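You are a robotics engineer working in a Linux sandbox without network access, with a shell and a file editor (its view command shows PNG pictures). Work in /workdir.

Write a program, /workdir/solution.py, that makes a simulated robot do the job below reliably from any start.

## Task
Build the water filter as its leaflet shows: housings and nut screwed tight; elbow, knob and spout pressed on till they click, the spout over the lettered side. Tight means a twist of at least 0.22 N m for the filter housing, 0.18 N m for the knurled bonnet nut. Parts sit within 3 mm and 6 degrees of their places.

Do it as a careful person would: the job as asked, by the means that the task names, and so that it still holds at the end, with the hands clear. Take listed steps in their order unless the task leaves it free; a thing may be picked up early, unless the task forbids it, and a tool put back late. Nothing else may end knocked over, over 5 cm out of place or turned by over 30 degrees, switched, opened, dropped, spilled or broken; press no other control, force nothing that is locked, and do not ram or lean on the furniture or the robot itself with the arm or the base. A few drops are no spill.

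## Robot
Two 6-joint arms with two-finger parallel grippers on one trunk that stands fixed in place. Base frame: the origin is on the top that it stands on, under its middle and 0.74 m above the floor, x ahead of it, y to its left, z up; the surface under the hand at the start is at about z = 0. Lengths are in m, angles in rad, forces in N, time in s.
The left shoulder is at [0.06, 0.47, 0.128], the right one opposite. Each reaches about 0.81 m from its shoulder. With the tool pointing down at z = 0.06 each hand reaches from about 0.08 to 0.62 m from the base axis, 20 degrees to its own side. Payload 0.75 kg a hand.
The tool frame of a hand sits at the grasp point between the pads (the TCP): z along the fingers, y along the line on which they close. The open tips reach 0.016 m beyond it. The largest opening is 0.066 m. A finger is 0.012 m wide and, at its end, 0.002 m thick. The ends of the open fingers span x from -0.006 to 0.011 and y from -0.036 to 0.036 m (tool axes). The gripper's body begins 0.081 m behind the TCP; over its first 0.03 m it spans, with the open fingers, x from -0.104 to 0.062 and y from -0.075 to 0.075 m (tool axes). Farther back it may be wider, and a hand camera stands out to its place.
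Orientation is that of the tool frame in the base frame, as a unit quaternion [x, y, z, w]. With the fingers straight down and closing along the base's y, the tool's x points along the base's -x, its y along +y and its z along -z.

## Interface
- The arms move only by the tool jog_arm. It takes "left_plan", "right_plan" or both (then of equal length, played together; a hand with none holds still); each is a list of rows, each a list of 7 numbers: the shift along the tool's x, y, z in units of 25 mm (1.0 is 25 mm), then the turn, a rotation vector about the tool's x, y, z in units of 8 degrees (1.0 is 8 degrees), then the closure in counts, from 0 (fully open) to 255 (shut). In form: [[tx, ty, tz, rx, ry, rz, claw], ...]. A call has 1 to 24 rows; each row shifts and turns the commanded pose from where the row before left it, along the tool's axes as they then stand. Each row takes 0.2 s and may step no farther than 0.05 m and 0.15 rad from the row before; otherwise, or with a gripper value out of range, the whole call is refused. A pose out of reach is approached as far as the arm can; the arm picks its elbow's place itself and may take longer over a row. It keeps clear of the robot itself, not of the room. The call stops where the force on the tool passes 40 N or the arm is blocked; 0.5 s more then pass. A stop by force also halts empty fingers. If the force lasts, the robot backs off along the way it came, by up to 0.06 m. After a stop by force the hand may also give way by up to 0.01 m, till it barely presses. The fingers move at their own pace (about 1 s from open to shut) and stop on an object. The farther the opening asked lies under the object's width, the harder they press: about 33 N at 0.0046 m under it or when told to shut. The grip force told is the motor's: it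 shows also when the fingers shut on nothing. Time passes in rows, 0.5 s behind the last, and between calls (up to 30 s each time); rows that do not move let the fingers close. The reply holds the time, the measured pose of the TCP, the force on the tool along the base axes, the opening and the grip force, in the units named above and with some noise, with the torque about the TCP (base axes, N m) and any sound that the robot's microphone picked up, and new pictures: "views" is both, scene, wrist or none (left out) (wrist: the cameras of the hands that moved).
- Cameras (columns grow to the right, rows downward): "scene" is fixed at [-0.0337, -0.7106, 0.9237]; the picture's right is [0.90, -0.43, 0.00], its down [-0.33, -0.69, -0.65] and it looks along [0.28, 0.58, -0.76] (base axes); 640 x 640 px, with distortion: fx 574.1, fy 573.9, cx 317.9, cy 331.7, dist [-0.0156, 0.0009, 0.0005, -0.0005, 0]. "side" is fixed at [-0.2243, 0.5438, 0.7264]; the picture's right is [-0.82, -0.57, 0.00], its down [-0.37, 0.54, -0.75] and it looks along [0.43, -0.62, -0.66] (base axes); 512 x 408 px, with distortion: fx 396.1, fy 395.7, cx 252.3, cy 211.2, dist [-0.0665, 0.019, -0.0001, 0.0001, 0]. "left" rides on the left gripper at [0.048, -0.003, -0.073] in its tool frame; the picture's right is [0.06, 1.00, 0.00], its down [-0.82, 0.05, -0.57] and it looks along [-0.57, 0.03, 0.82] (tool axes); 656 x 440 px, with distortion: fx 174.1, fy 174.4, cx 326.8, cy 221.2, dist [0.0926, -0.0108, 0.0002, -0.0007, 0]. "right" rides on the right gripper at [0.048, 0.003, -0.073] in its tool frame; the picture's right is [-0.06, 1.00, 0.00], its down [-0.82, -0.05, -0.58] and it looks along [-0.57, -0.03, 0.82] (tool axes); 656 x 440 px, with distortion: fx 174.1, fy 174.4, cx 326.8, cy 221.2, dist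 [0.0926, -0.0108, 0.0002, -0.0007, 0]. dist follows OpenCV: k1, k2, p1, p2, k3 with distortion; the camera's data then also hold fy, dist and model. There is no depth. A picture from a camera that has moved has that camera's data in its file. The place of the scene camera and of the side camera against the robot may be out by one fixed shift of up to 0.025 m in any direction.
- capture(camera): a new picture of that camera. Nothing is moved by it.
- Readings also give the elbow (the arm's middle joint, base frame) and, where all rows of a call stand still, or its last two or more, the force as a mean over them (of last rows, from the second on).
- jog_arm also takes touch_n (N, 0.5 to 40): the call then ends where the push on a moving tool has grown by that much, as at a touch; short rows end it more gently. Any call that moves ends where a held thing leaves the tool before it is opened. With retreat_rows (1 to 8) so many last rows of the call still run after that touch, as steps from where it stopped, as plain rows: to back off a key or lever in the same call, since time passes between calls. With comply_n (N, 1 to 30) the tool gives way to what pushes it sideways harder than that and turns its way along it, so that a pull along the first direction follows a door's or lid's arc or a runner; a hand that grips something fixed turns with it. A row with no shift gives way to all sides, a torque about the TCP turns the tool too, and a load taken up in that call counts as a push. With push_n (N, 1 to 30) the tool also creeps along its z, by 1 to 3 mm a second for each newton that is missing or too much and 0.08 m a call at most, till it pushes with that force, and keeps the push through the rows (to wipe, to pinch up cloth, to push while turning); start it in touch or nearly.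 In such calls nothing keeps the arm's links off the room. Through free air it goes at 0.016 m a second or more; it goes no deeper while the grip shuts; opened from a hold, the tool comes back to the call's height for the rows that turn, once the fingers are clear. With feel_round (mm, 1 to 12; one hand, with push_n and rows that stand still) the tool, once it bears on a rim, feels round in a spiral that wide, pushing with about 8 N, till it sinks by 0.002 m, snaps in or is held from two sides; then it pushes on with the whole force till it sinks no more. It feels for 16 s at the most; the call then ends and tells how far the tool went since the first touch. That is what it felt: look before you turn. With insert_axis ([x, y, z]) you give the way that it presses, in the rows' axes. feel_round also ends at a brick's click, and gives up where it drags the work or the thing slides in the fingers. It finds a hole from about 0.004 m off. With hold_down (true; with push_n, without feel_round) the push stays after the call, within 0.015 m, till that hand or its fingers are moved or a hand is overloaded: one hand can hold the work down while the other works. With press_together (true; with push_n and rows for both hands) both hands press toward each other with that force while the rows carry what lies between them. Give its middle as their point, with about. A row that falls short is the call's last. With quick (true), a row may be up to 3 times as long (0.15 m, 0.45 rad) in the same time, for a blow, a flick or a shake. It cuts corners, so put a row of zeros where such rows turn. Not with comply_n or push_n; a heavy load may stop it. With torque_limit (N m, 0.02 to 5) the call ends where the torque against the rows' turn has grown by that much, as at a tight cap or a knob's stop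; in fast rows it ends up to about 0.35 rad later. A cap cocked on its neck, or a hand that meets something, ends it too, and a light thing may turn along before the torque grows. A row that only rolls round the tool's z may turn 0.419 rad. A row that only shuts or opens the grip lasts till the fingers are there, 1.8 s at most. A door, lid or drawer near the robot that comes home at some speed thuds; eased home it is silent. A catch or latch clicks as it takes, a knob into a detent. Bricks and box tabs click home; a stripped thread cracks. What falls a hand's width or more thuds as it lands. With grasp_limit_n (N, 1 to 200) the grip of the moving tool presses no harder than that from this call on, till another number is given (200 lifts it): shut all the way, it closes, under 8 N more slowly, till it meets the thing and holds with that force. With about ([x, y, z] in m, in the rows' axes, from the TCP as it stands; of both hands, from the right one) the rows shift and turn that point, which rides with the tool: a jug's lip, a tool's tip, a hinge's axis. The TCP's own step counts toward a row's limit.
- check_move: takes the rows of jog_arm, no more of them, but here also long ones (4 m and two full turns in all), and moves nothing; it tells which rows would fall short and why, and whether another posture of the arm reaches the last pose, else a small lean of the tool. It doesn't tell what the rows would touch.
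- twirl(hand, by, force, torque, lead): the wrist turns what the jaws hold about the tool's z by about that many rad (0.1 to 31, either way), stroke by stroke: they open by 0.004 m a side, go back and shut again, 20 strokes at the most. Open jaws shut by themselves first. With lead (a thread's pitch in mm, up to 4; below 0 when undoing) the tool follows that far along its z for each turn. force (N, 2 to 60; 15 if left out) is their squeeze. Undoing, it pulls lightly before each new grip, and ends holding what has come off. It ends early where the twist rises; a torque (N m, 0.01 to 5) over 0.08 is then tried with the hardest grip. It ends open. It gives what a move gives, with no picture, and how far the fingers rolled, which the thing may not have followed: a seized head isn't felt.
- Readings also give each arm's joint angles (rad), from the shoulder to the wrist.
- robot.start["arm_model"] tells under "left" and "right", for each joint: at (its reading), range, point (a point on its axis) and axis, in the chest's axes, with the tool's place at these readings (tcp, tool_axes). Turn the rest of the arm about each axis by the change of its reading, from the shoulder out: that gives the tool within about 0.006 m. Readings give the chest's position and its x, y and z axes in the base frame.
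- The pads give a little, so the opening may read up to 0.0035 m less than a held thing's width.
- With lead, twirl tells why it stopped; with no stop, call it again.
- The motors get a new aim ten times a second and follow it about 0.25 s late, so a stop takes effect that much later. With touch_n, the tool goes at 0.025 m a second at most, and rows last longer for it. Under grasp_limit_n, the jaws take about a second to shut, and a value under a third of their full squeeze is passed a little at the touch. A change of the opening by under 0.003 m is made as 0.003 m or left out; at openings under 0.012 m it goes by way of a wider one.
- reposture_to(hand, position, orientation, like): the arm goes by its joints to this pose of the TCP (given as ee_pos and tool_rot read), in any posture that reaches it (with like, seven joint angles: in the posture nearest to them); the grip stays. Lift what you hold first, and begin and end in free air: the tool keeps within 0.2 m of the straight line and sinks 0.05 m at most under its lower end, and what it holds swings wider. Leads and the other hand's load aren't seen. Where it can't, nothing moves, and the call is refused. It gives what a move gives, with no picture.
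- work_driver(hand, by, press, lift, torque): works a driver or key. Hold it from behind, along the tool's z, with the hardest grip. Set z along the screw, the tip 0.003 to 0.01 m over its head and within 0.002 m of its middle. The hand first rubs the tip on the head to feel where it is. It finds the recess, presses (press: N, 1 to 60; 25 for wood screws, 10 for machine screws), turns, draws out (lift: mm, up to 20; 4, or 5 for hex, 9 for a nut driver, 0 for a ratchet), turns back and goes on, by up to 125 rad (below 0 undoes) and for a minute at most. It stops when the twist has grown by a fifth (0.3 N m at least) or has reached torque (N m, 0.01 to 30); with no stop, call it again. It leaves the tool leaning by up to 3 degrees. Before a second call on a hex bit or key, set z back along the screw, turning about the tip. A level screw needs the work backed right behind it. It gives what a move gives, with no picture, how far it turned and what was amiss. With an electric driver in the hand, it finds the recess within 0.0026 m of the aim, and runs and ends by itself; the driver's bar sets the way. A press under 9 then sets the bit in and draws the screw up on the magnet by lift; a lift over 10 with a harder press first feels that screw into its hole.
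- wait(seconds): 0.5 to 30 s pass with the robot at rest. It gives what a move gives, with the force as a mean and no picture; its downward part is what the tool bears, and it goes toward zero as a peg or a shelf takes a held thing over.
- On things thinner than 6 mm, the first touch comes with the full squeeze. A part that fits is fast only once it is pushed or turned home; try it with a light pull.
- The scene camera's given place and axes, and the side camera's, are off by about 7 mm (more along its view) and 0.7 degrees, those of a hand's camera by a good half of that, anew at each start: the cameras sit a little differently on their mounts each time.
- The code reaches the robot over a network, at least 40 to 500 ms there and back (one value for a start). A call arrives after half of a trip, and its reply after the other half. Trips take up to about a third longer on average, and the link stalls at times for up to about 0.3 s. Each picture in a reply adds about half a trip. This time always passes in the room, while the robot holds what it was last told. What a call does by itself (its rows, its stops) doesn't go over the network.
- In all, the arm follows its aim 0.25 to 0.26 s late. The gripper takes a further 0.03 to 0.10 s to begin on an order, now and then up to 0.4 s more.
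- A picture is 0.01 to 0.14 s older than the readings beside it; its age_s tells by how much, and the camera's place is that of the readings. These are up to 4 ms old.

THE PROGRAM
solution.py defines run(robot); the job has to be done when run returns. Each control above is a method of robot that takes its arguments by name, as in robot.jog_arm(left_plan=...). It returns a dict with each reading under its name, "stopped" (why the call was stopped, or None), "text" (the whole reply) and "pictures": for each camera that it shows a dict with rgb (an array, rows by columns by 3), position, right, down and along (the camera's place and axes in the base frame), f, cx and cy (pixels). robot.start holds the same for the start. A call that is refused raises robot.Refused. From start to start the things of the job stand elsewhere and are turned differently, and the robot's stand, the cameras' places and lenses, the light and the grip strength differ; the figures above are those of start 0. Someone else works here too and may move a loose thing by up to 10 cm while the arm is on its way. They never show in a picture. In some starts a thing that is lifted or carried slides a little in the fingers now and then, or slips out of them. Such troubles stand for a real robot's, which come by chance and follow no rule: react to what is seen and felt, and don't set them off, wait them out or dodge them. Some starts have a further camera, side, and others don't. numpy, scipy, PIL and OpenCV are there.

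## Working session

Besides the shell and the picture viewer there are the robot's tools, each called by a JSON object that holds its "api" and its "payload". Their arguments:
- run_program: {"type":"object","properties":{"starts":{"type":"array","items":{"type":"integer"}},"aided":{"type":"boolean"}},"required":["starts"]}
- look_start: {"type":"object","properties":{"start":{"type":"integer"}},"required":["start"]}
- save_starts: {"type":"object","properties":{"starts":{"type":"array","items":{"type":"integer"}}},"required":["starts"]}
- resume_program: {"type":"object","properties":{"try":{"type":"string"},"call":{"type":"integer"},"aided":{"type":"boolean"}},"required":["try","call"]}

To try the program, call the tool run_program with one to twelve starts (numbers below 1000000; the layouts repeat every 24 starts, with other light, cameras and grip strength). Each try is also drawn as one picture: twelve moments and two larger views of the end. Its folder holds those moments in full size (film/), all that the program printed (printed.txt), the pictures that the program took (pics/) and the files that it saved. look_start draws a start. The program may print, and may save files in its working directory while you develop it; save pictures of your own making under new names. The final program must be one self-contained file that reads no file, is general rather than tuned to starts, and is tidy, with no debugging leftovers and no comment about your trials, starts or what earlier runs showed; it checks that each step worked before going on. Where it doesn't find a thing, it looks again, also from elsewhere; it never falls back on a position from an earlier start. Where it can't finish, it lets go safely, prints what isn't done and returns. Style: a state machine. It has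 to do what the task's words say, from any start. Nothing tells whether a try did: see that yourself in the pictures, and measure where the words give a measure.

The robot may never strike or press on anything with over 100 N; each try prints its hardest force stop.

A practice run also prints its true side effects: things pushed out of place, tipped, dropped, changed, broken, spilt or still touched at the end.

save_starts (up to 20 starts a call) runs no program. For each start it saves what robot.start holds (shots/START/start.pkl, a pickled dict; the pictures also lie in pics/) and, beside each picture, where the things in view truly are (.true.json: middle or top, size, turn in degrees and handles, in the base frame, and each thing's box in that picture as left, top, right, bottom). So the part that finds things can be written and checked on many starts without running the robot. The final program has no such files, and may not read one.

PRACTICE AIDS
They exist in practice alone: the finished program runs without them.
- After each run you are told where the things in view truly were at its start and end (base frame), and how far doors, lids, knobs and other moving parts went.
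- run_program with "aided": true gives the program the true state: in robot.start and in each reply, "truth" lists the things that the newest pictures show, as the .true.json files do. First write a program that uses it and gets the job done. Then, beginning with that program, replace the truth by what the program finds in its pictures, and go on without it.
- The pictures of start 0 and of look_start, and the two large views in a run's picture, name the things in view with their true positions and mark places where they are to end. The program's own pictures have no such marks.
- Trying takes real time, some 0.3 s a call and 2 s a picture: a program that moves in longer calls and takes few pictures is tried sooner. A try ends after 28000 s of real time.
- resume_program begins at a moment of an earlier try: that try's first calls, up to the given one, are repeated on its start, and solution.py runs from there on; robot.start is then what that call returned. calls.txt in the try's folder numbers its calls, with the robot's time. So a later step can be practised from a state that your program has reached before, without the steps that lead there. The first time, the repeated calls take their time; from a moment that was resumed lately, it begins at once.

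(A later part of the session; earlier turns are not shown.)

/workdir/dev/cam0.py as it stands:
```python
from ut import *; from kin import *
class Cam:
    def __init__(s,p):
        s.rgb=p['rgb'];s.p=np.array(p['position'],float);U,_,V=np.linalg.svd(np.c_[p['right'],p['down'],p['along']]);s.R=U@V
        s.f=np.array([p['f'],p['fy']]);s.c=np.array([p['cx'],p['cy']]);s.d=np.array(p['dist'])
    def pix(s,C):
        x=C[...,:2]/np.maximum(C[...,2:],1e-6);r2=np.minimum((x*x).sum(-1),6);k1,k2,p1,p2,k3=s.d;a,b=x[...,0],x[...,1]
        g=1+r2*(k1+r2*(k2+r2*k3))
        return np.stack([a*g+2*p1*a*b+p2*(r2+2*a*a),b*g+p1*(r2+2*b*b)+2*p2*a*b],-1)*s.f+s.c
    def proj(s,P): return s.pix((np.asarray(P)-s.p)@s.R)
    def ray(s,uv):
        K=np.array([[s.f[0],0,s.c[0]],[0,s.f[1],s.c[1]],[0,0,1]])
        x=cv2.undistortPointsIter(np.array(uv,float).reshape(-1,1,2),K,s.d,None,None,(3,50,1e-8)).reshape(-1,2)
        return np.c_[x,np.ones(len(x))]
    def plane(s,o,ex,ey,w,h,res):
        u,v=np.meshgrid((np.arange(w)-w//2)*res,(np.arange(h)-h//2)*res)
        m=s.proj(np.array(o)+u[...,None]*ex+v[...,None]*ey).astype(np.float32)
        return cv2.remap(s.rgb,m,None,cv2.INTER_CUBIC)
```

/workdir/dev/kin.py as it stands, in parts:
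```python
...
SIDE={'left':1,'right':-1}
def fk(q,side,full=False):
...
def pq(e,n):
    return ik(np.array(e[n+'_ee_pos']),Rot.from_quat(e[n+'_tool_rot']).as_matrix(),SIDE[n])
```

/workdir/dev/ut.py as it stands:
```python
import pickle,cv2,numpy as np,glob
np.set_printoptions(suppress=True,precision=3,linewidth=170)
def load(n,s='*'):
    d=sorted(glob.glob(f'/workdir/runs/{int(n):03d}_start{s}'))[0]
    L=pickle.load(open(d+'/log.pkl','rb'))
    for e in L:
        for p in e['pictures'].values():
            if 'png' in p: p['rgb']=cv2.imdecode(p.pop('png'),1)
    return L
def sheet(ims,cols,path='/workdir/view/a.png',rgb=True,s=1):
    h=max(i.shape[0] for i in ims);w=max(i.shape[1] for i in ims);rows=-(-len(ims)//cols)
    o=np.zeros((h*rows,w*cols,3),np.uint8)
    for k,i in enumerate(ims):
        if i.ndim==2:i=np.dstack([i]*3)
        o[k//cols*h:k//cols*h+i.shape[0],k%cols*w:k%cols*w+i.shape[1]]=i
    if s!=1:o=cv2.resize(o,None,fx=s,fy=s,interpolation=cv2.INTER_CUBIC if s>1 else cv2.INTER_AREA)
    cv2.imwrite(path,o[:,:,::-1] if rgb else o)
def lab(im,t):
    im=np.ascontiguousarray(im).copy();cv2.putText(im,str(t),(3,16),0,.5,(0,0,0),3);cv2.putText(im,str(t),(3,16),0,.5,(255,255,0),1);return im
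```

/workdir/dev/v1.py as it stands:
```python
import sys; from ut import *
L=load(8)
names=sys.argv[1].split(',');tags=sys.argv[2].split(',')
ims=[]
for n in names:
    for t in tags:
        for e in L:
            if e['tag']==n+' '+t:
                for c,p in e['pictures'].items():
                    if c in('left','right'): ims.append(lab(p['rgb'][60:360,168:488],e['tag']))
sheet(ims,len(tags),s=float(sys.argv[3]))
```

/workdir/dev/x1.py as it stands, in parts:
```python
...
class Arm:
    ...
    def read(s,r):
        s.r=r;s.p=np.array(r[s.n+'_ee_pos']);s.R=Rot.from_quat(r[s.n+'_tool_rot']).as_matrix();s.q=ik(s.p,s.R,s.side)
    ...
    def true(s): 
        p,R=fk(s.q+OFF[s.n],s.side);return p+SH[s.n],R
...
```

View /workdir/view/a.png

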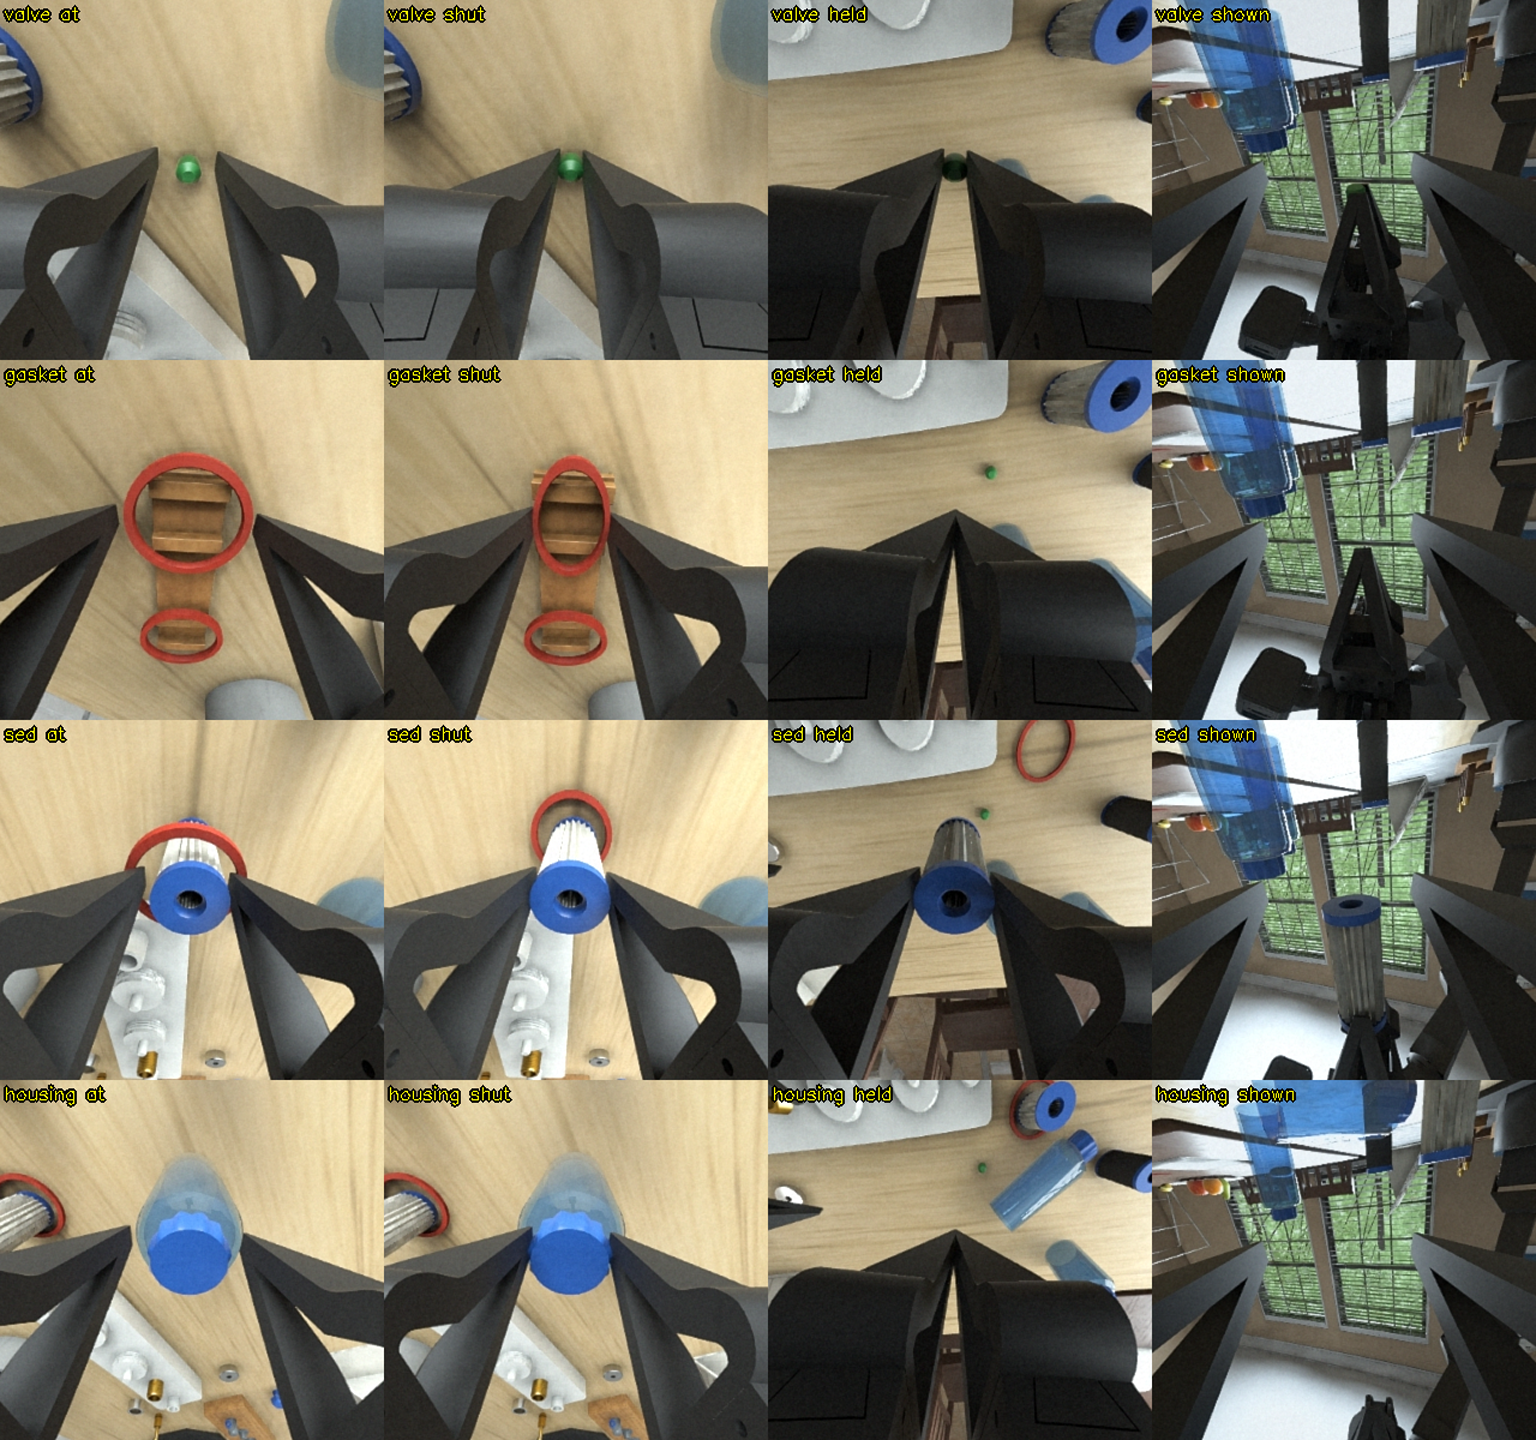

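```bash
cd /workdir/dev; python - <<'E'
from ut import *
L=load(8)
for i,e in enumerate(L):
    if e.get('stopped') or 155<=i<=161 or 322<=i<=327: print(i,e['tag'],e['t'],e.get('stopped'),e[e['arm']+'_ee_pos'],e[e['arm']+'_finger_gap'],[k for k in e if 'sound' in k or 'heard' in k])
print(L[159]['text'][:1500])
E
python v1.py elbow,stopper,core,collar at,shut,held,shown 1.2
```

```text
109 gasket shut 136.4 stopped in row 2 (left hand): the held thing left the tool; the commanded pose is now the measured one [0.0499, 0.2361, 0.0234] 0.0338 []
110 gasket lifted 139.2 stopped in row 6 (left hand): the held thing left the tool; the commanded pose is now the measured one [0.0479, 0.2333, 0.0562] 0.0286 []
155 housing at 218.3 None [0.3505, 0.1171, 0.1303] 0.053 []
156 housing shut 220.1 None [0.3505, 0.1169, 0.1301] 0.0367 []
157 housing lifted 222.0 None [0.3504, 0.1154, 0.1555] 0.0367 []
158  223.7 stopped in row 5 (left hand): the held thing left the tool; the commanded pose is now the measured one [0.3509, 0.1147, 0.2296] 0.0108 []
159  227.7 None [0.2476, 0.0647, 0.2693] 0.0 []
160 housing held 228.9 None [0.2523, 0.0646, 0.2627] 0.0 []
161 housing shown 230.5 None [0.2396, 0.0321, 0.1167] 0.066 []
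222  345.9 stopped in row 5 (right hand): the force on the tool passed its limit at 49 N (the readings are from after the stop); the commanded pose is now the measured one [0.2346, -0.3804, 0.0501] 0.0127 []
322  510.4 None [0.2337, -0.4844, 0.0992] 0.0293 []
323 servo 511.2 None [0.234, -0.4841, 0.0977] 0.0295 []
324 servo 512.0 None [0.2349, -0.4847, 0.0978] 0.0295 []
325 spout at 512.8 None [0.2349, -0.4847, 0.0978] 0.0295 []
326 spout shut 514.8 None [0.2348, -0.4847, 0.0976] 0.0 []
327 spout lifted 516.7 None [0.2342, -0.4843, 0.1294] 0.0 []
t: 227.7
left_ee_pos: [0.2476, 0.0647, 0.2693]
left_tool_rot: [0.103, 0.995, 0.003, -0.015]
left_wrist_force: [-7.1, 15.7, -9.5]
left_wrist_torque: [-0.26, -0.3, 0.04]
left_finger_gap: 0.0
left_finger_force: 0.0
left_joint angles: [1.127, 0.361, 0.0, 0.935, 0.024, 1.864, 0.927]
left_elbow: [0.129, 0.324, 0.388]
right_ee_pos: [0.2108, -0.0463, 0.1739]
right_tool_rot: [-0.451, 0.628, 0.365, 0.518]
right_wrist_force: [1.0, 1.8, -3.5]
right_wrist_torque: [0.3, -0.08, -0.01]
right_finger_gap: 0.066
right_finger_force: 0.0
right_joint angles: [1.223, -0.042, 0.0, 2.421, -0.021, -0.609, 0.003]
right_elbow: [0.076, -0.4261, 0.4301]
left joints allow a turn about the tool's z of: [3.84, -2.094]
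chest position: [0.0002, 0.0001, 0.1279]
chest axes: [[1.0, 0.0, 0.0], [0.0, 1.0, 0.0], [0.0, 0.0, 1.0]]
```

View /workdir/view/a.png

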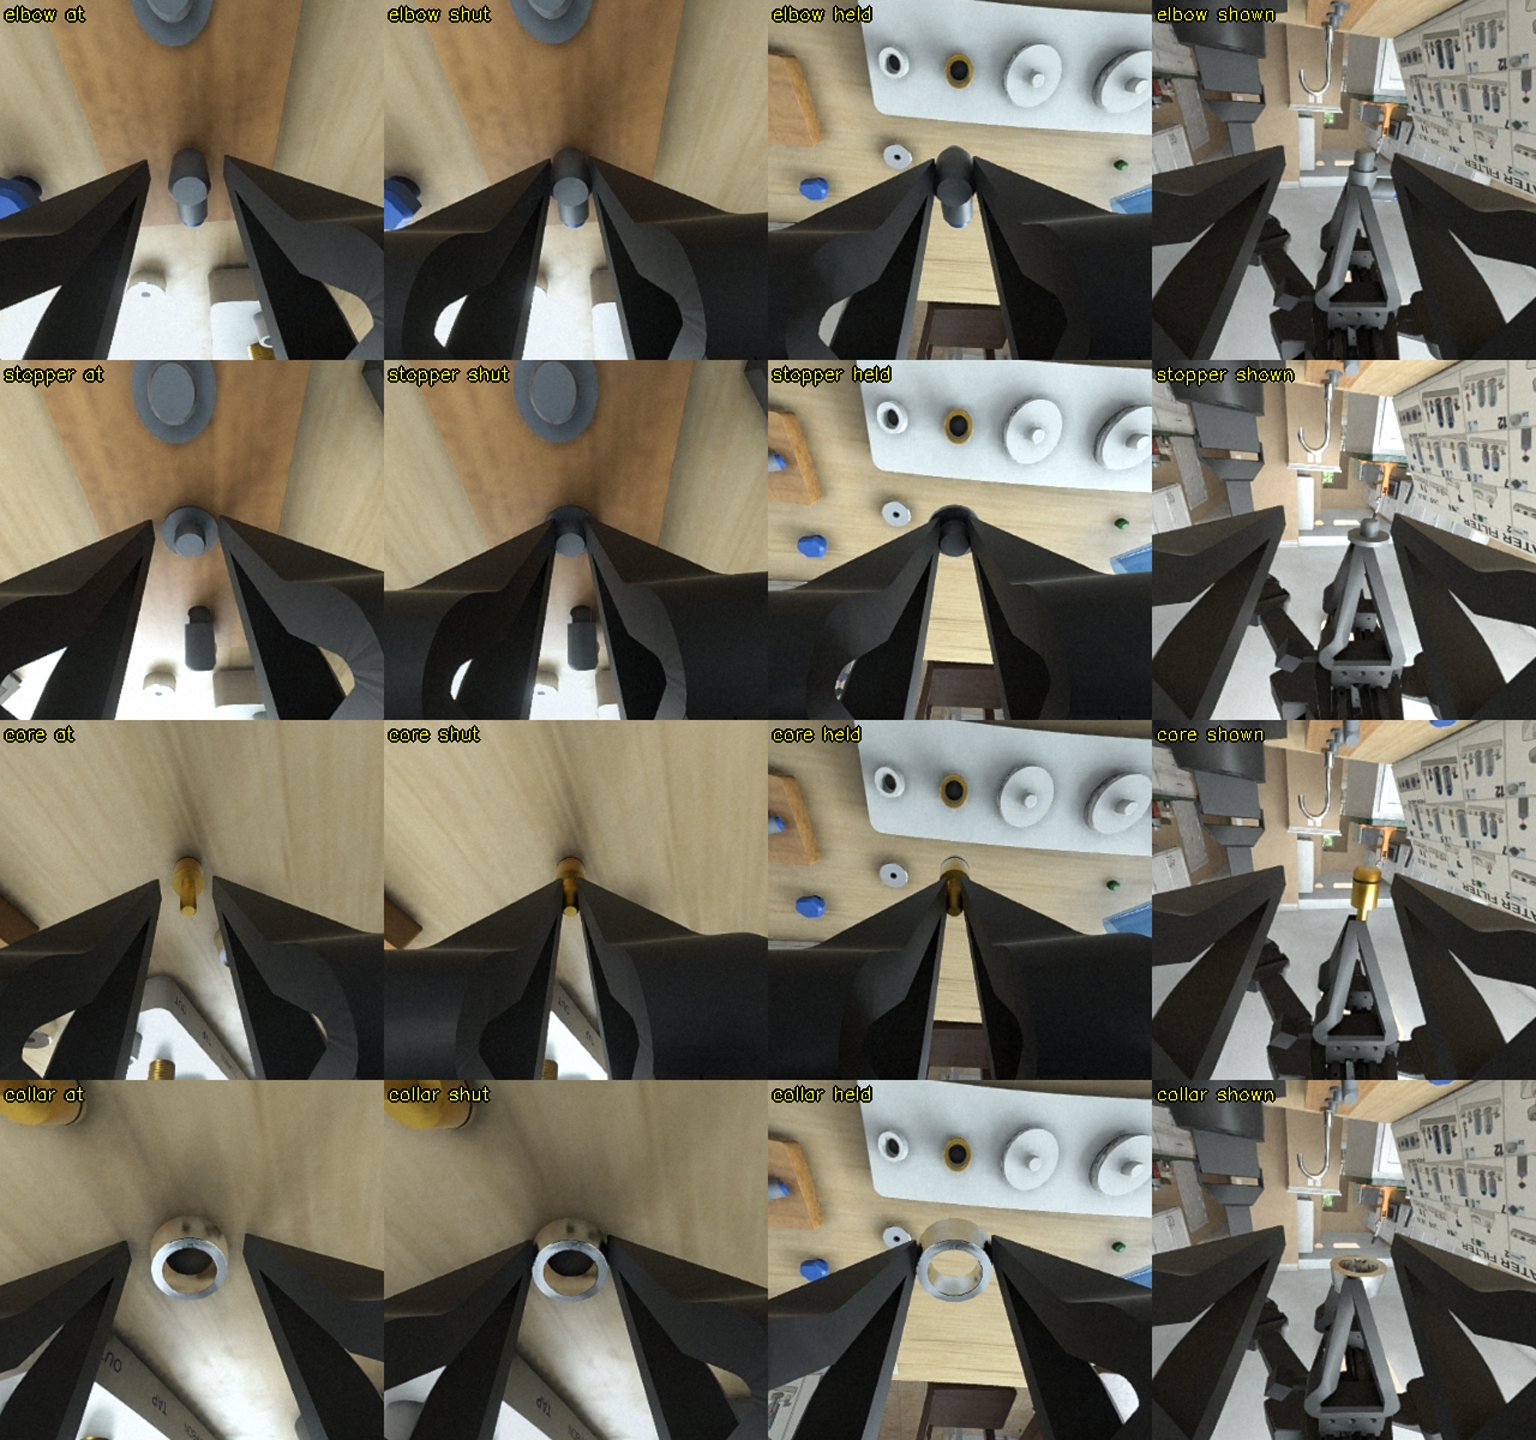

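```bash
cd /workdir/dev; python v1.py nut,knob,spout above,shut,held,shown 1.2
```

```text
(no output)
```

View /workdir/view/a.png

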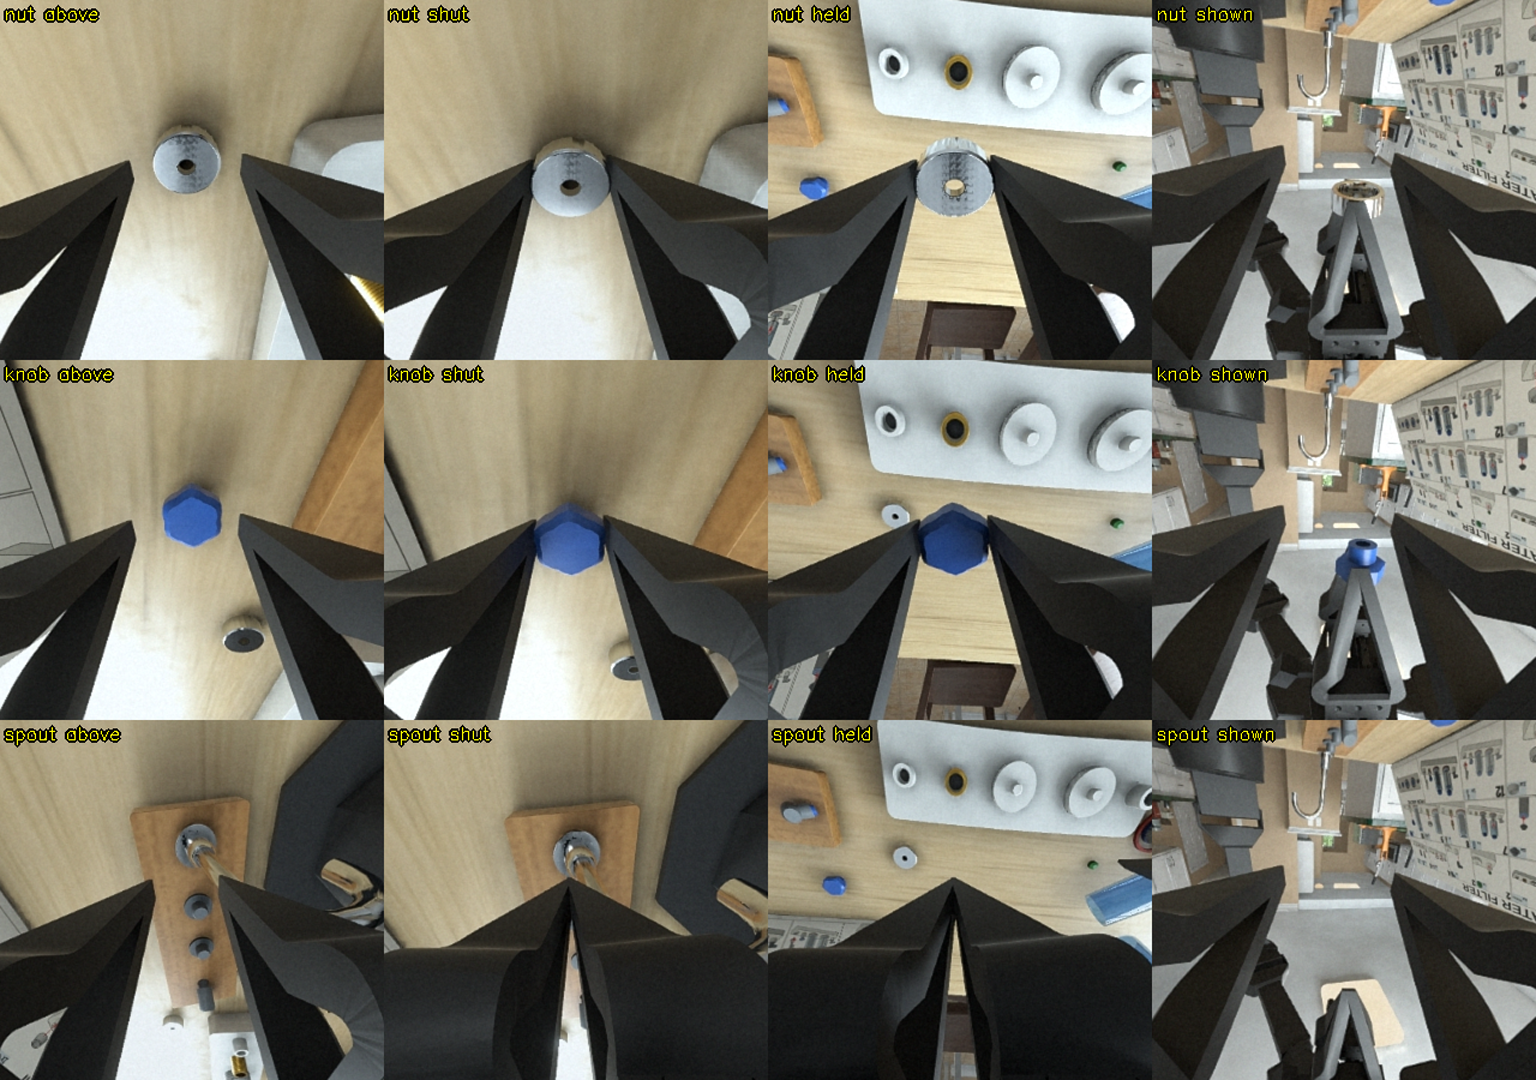

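```bash
cd /workdir/dev; cat > v2.py <<'E'
from cam0 import *
L=load(8)
OFF={'right':np.array([-11,-12.5,6,24.2,-5.5,55.6])*1e-3,'left':np.array([-18.6,-2.7,-1.8,28.8,-16.5,-37.8])*1e-3}
def tcam(e,n):
    c=Cam(e['pictures'][n]);q=pq(e,n);p,R=fk(q,SIDE[n]);p1,R1=fk(q+OFF[n],SIDE[n]);c.p=p1+R1@R.T@(c.p-p);c.R=R1@R.T@c.R;return c
ims=[]
for nm in 'elbow stopper core collar nut knob sed'.split():
  for t in('shown','side'):
    e=[e for e in L if e['tag']==nm+' '+t][0];v=e['arm'];h='left' if v=='right' else 'right'
    c=tcam(e,v);p,R=fk(pq(e,h)+OFF[h],SIDE[h]);d=p-c.p;d[2]=0;d/=np.linalg.norm(d);ex=np.cross(d,Z)
    im=c.plane(p-Z*(.02 if nm!='sed' else .07),ex,-Z,360,360,1/6000)
    for k in range(0,360,60): im[k,::6]=(255,0,0);im[::6,k]=(255,0,0)
    ims.append(lab(im,nm+' '+t+' %.0f'%((c.p[2]-p[2])*1e3)))
e=[e for e in L if e['tag']=='spout shown'][0];c=tcam(e,'left');ims.append(c.plane([.21,-.482,.08],X,-Z,360,360,1/2400))
sheet(ims,4)
E
python v2.py
```

```text
(no output)
```

View /workdir/view/a.png

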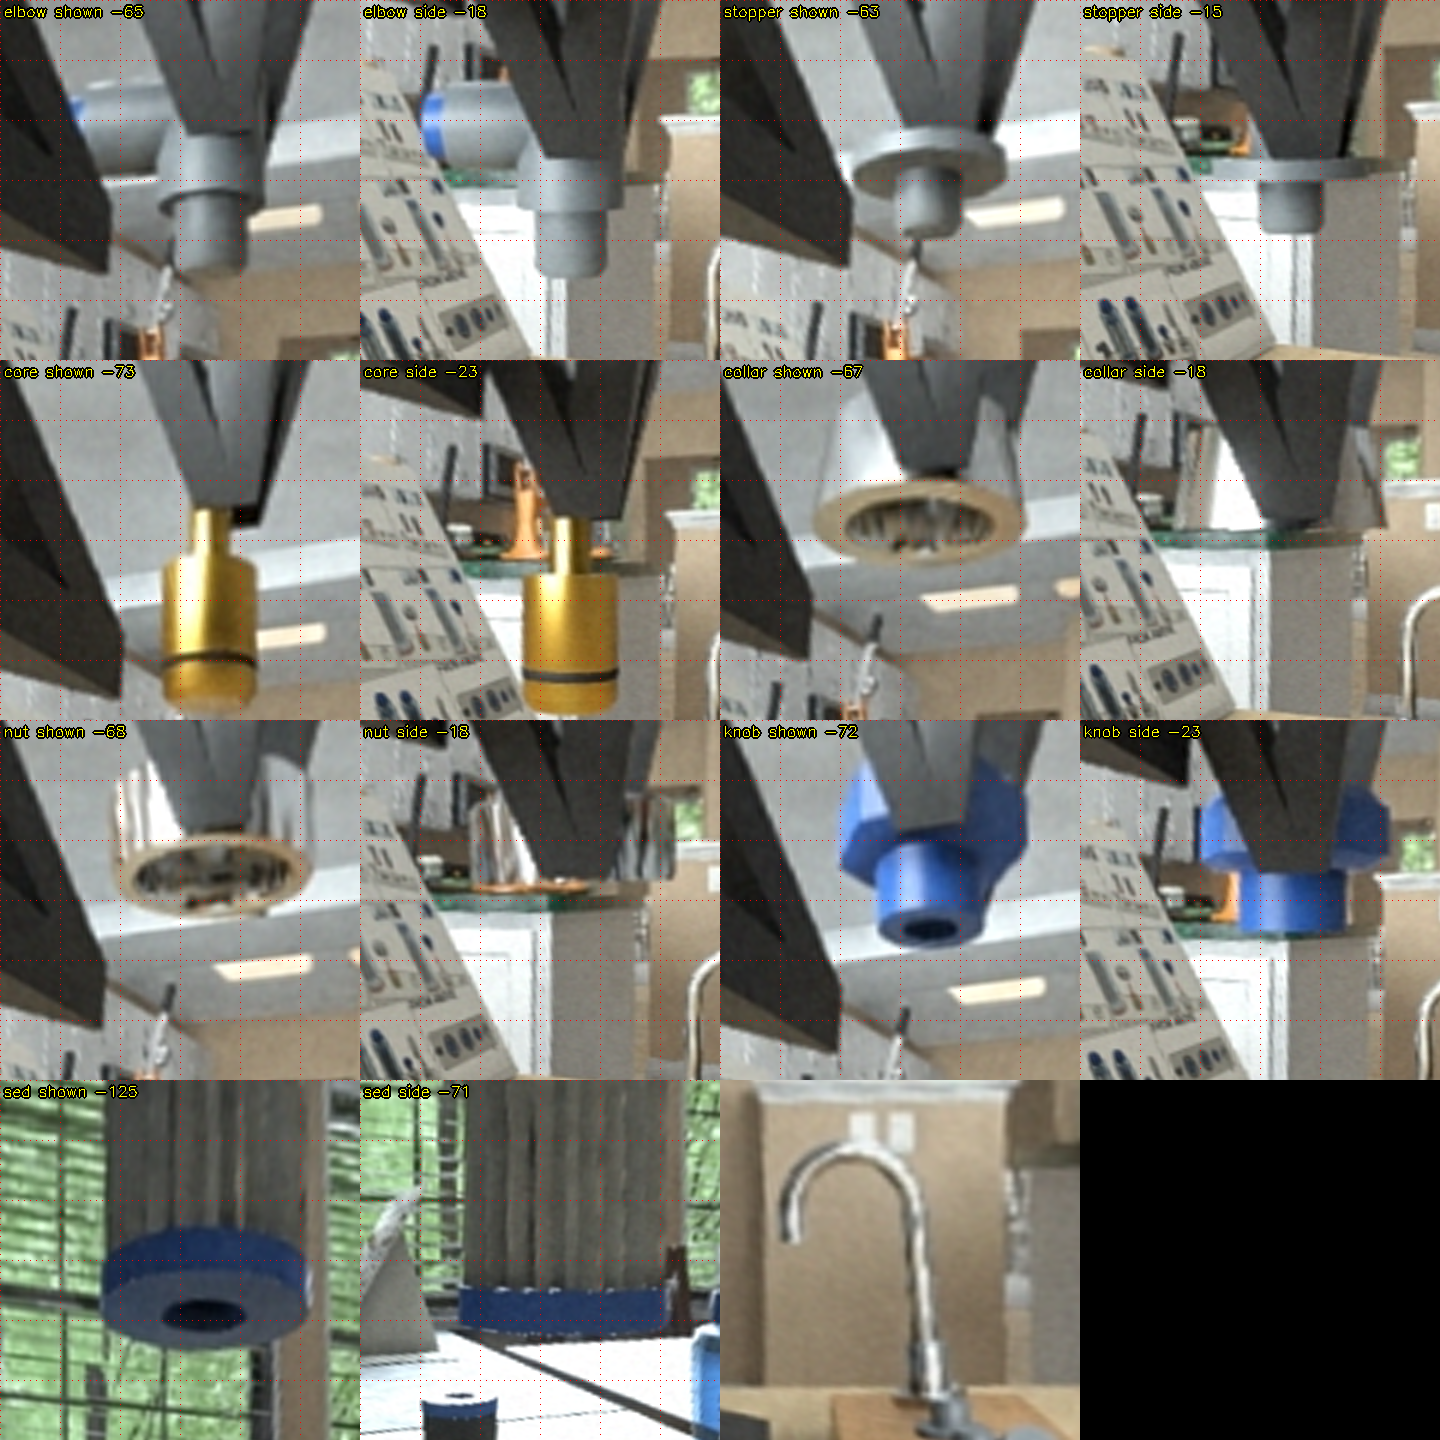

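```bash
cd /workdir/dev; cat > v3.py <<'E'
exec(open('v2.py').read().split('ims=[]')[0])
ims=[]
for nm,t in(('nut','side'),('valve','side'),('nut','shown')):
    e=[e for e in L if e['tag']==nm+' '+t][0];v=e['arm'];h='left' if v=='right' else 'right'
    c=tcam(e,v);p,R=fk(pq(e,h)+OFF[h],SIDE[h]);print((c.p-p)@R)
    c.rgb=(255*(c.rgb/255.)**.55).astype(np.uint8)
    im=c.plane(p-R[:,2]*.08,R[:,0],R[:,2],520,520,1/2000)
    for k in range(20,520,40): im[k,::6]=(255,0,0);im[::6,k]=(255,0,0)
    ims.append(im)
import pickle
for s in(0,1,2):
    S=pickle.load(open(f'../shots/{s}/start.pkl','rb'))
    c=Cam(S['pictures']['scene']);p=np.array(S['right_ee_pos'])+Z*.08
    c.rgb=(255*(c.rgb/255.)**.55).astype(np.uint8)
    ims.append(c.plane(p,c.R[:,0],c.R[:,1],520,520,1/1700))
sheet(ims,3)
E
python v3.py
```

```text
[0.02  0.118 0.018]
[ 0.021 -0.114  0.009]
[0.023 0.12  0.068]
```

View /workdir/view/a.png

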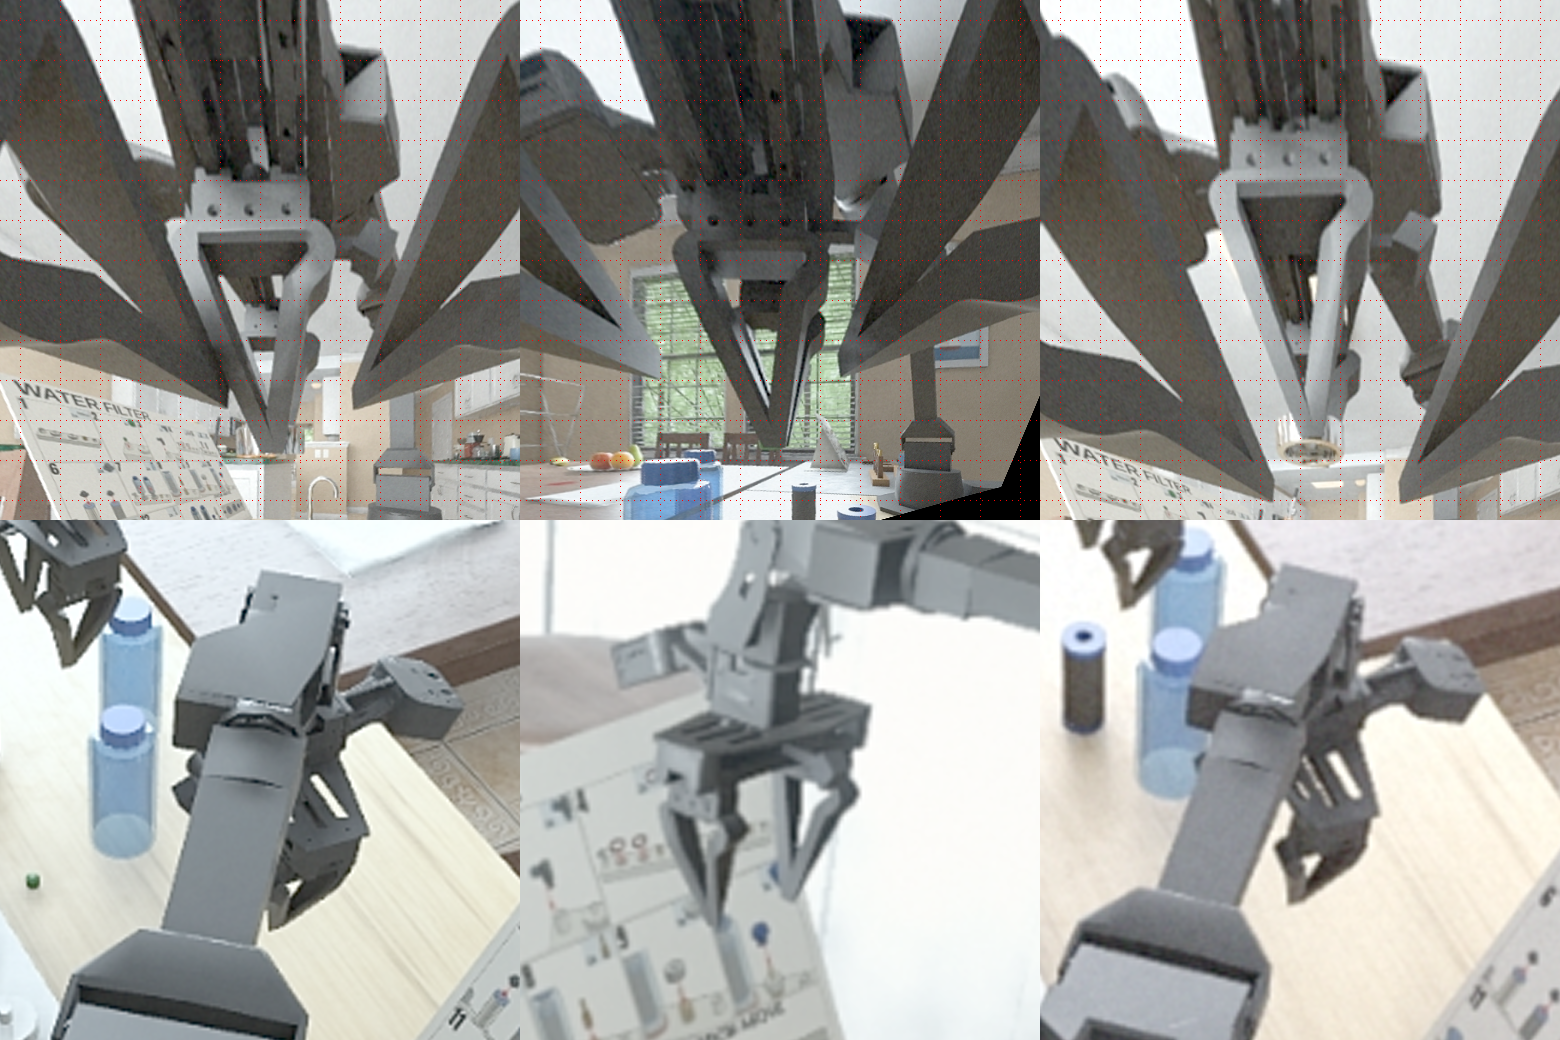

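```bash
cd /workdir/dev; python - <<'E'
from cam0 import *
import json,glob
names=set()
for s in range(24):
    T={}
    for f in glob.glob(f'../shots/{s}/pics/*.true.json'):
        d=json.load(open(f))
        for t in (d if isinstance(d,list) else d.get('things',d)): T[t['name']]=t
    names|=set(T)
    if s==0:
        for t in T.values(): print({k:v for k,v in t.items() if k!='box'})
print(names)
L=load(8)
for n in('left','right'):
    A=[];B=[]
    for e in L[1:]:
        if e['arm']!=n: continue
        q=pq(e,n);J=fk(q,SIDE[n],True)[2]
        if abs(q[4])<.5: continue
        A.append(e['qc']-q);B.append(-J.T@np.r_[e[n+'_wrist_force'],e[n+'_wrist_torque']])
    A=np.array(A);B=np.array(B);ok=abs(A).max(1)<.04;A=A[ok];B=B[ok]
    print(n,'fric',np.percentile(B,[3,97],axis=0),'K',[round(1/np.polyfit(B[:,j],A[:,j],1)[0]) for j in range(6)])
ims=[]
for s in range(24):
    S=pickle.load(open(f'../shots/{s}/start.pkl','rb'));c=Cam(S['pictures']['scene'])
    im=c.plane([.25,-.08,0],-Y,-X,384,256,.003)
    for x in(.4,.5): im[int(128-(x-.25)/.003),::4]=(255,0,0)
    ims.append(lab(im,s))
sheet(ims,4)
E
```

```text
{'name': 'filter base', 'centre': [0.171, -0.049, 0.028], 'size': [0.31, 0.09, 0.056], 'yaw': -89.0, 'tilt': 0, 'foot_top_z': [0.0, 0.056]}
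{'name': 'green check valve', 'centre': [0.259, 0.093, 0.006], 'size': [0.012, 0.012, 0.012], 'yaw': -91.0, 'tilt': 0, 'foot_top_z': [0.0, 0.012]}
{'name': 'red gasket', 'centre': [0.001, 0.153, 0.014], 'size': [0.058, 0.058, 0.005], 'yaw': -122.0, 'tilt': 0, 'foot_top_z': [0.012, 0.017]}
{'name': 'pleated sediment cartridge', 'centre': [0.209, 0.158, 0.043], 'size': [0.034, 0.034, 0.085], 'yaw': -92.0, 'tilt': 0, 'foot_top_z': [0.0, 0.085]}
{'name': 'cartridge stopper', 'centre': [0.232, -0.428, 0.024], 'size': [0.026, 0.026, 0.022], 'yaw': -88.0, 'tilt': 0, 'foot_top_z': [0.013, 0.035]}
{'name': 'carbon cartridge', 'centre': [0.28, 0.258, 0.043], 'size': [0.034, 0.034, 0.085], 'yaw': -109.0, 'tilt': 0, 'foot_top_z': [0.0, 0.085]}
{'name': 'brass valve core', 'centre': [0.079, -0.281, 0.023], 'size': [0.016, 0.016, 0.046], 'yaw': -123.0, 'tilt': 0, 'foot_top_z': [0.0, 0.046]}
{'name': 'spout collar', 'centre': [0.067, -0.216, 0.008], 'size': [0.036, 0.036, 0.016], 'yaw': -100.0, 'tilt': 0, 'foot_top_z': [0.0, 0.016]}
{'name': 'inlet elbow', 'centre': [0.228, -0.31, 0.029], 'size': [0.033, 0.018, 0.035], 'yaw': -88.0, 'tilt': 0, 'foot_top_z': [0.011, 0.046]}
{'name': 'filter housing', 'centre': [0.419, 0.234, 0.065], 'size': [0.057, 0.057, 0.13], 'yaw': -118.0, 'tilt': 0, 'foot_top_z': [0.0, 0.13]}
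{'name': 'knurled bonnet nut', 'centre': [0.275, -0.189, 0.007], 'size': [0.034, 0.034, 0.013], 'yaw': -106.0, 'tilt': 0, 'foot_top_z': [0.0, 0.013]}
{'name': 'blue tap knob', 'centre': [0.333, -0.296, 0.012], 'size': [0.031, 0.031, 0.023], 'yaw': -80.0, 'tilt': 0, 'foot_top_z': [0.0, 0.023]}
{'name': 'gooseneck spout', 'centre': [0.212, -0.483, 0.072], 'size': [0.031, 0.073, 0.129], 'yaw': -88.0, 'tilt': 0, 'foot_top_z': [0.008, 0.137]}
{'filter housing', 'brass valve core', 'knurled bonnet nut', 'pleated sediment cartridge', 'spout collar', 'fittings rack', 'inlet elbow', 'green check valve', 'blue tap knob', 'carbon cartridge', 'red gasket', 'filter base', 'cartridge stopper', 'gooseneck spout'}
left fric [[-0.454 -2.303 -4.602 -0.268 -3.029 -0.082]
 [ 0.405  2.162  4.537  0.218  3.184  0.058]] K [667, 434, 337, 64, -504, -119]
right fric [[-0.443 -2.532 -3.479 -0.284 -1.88  -0.088]
 [ 0.476  2.087  2.886  0.339  1.563  0.084]] K [135, 206, 311, 115, -3500, -64]
```

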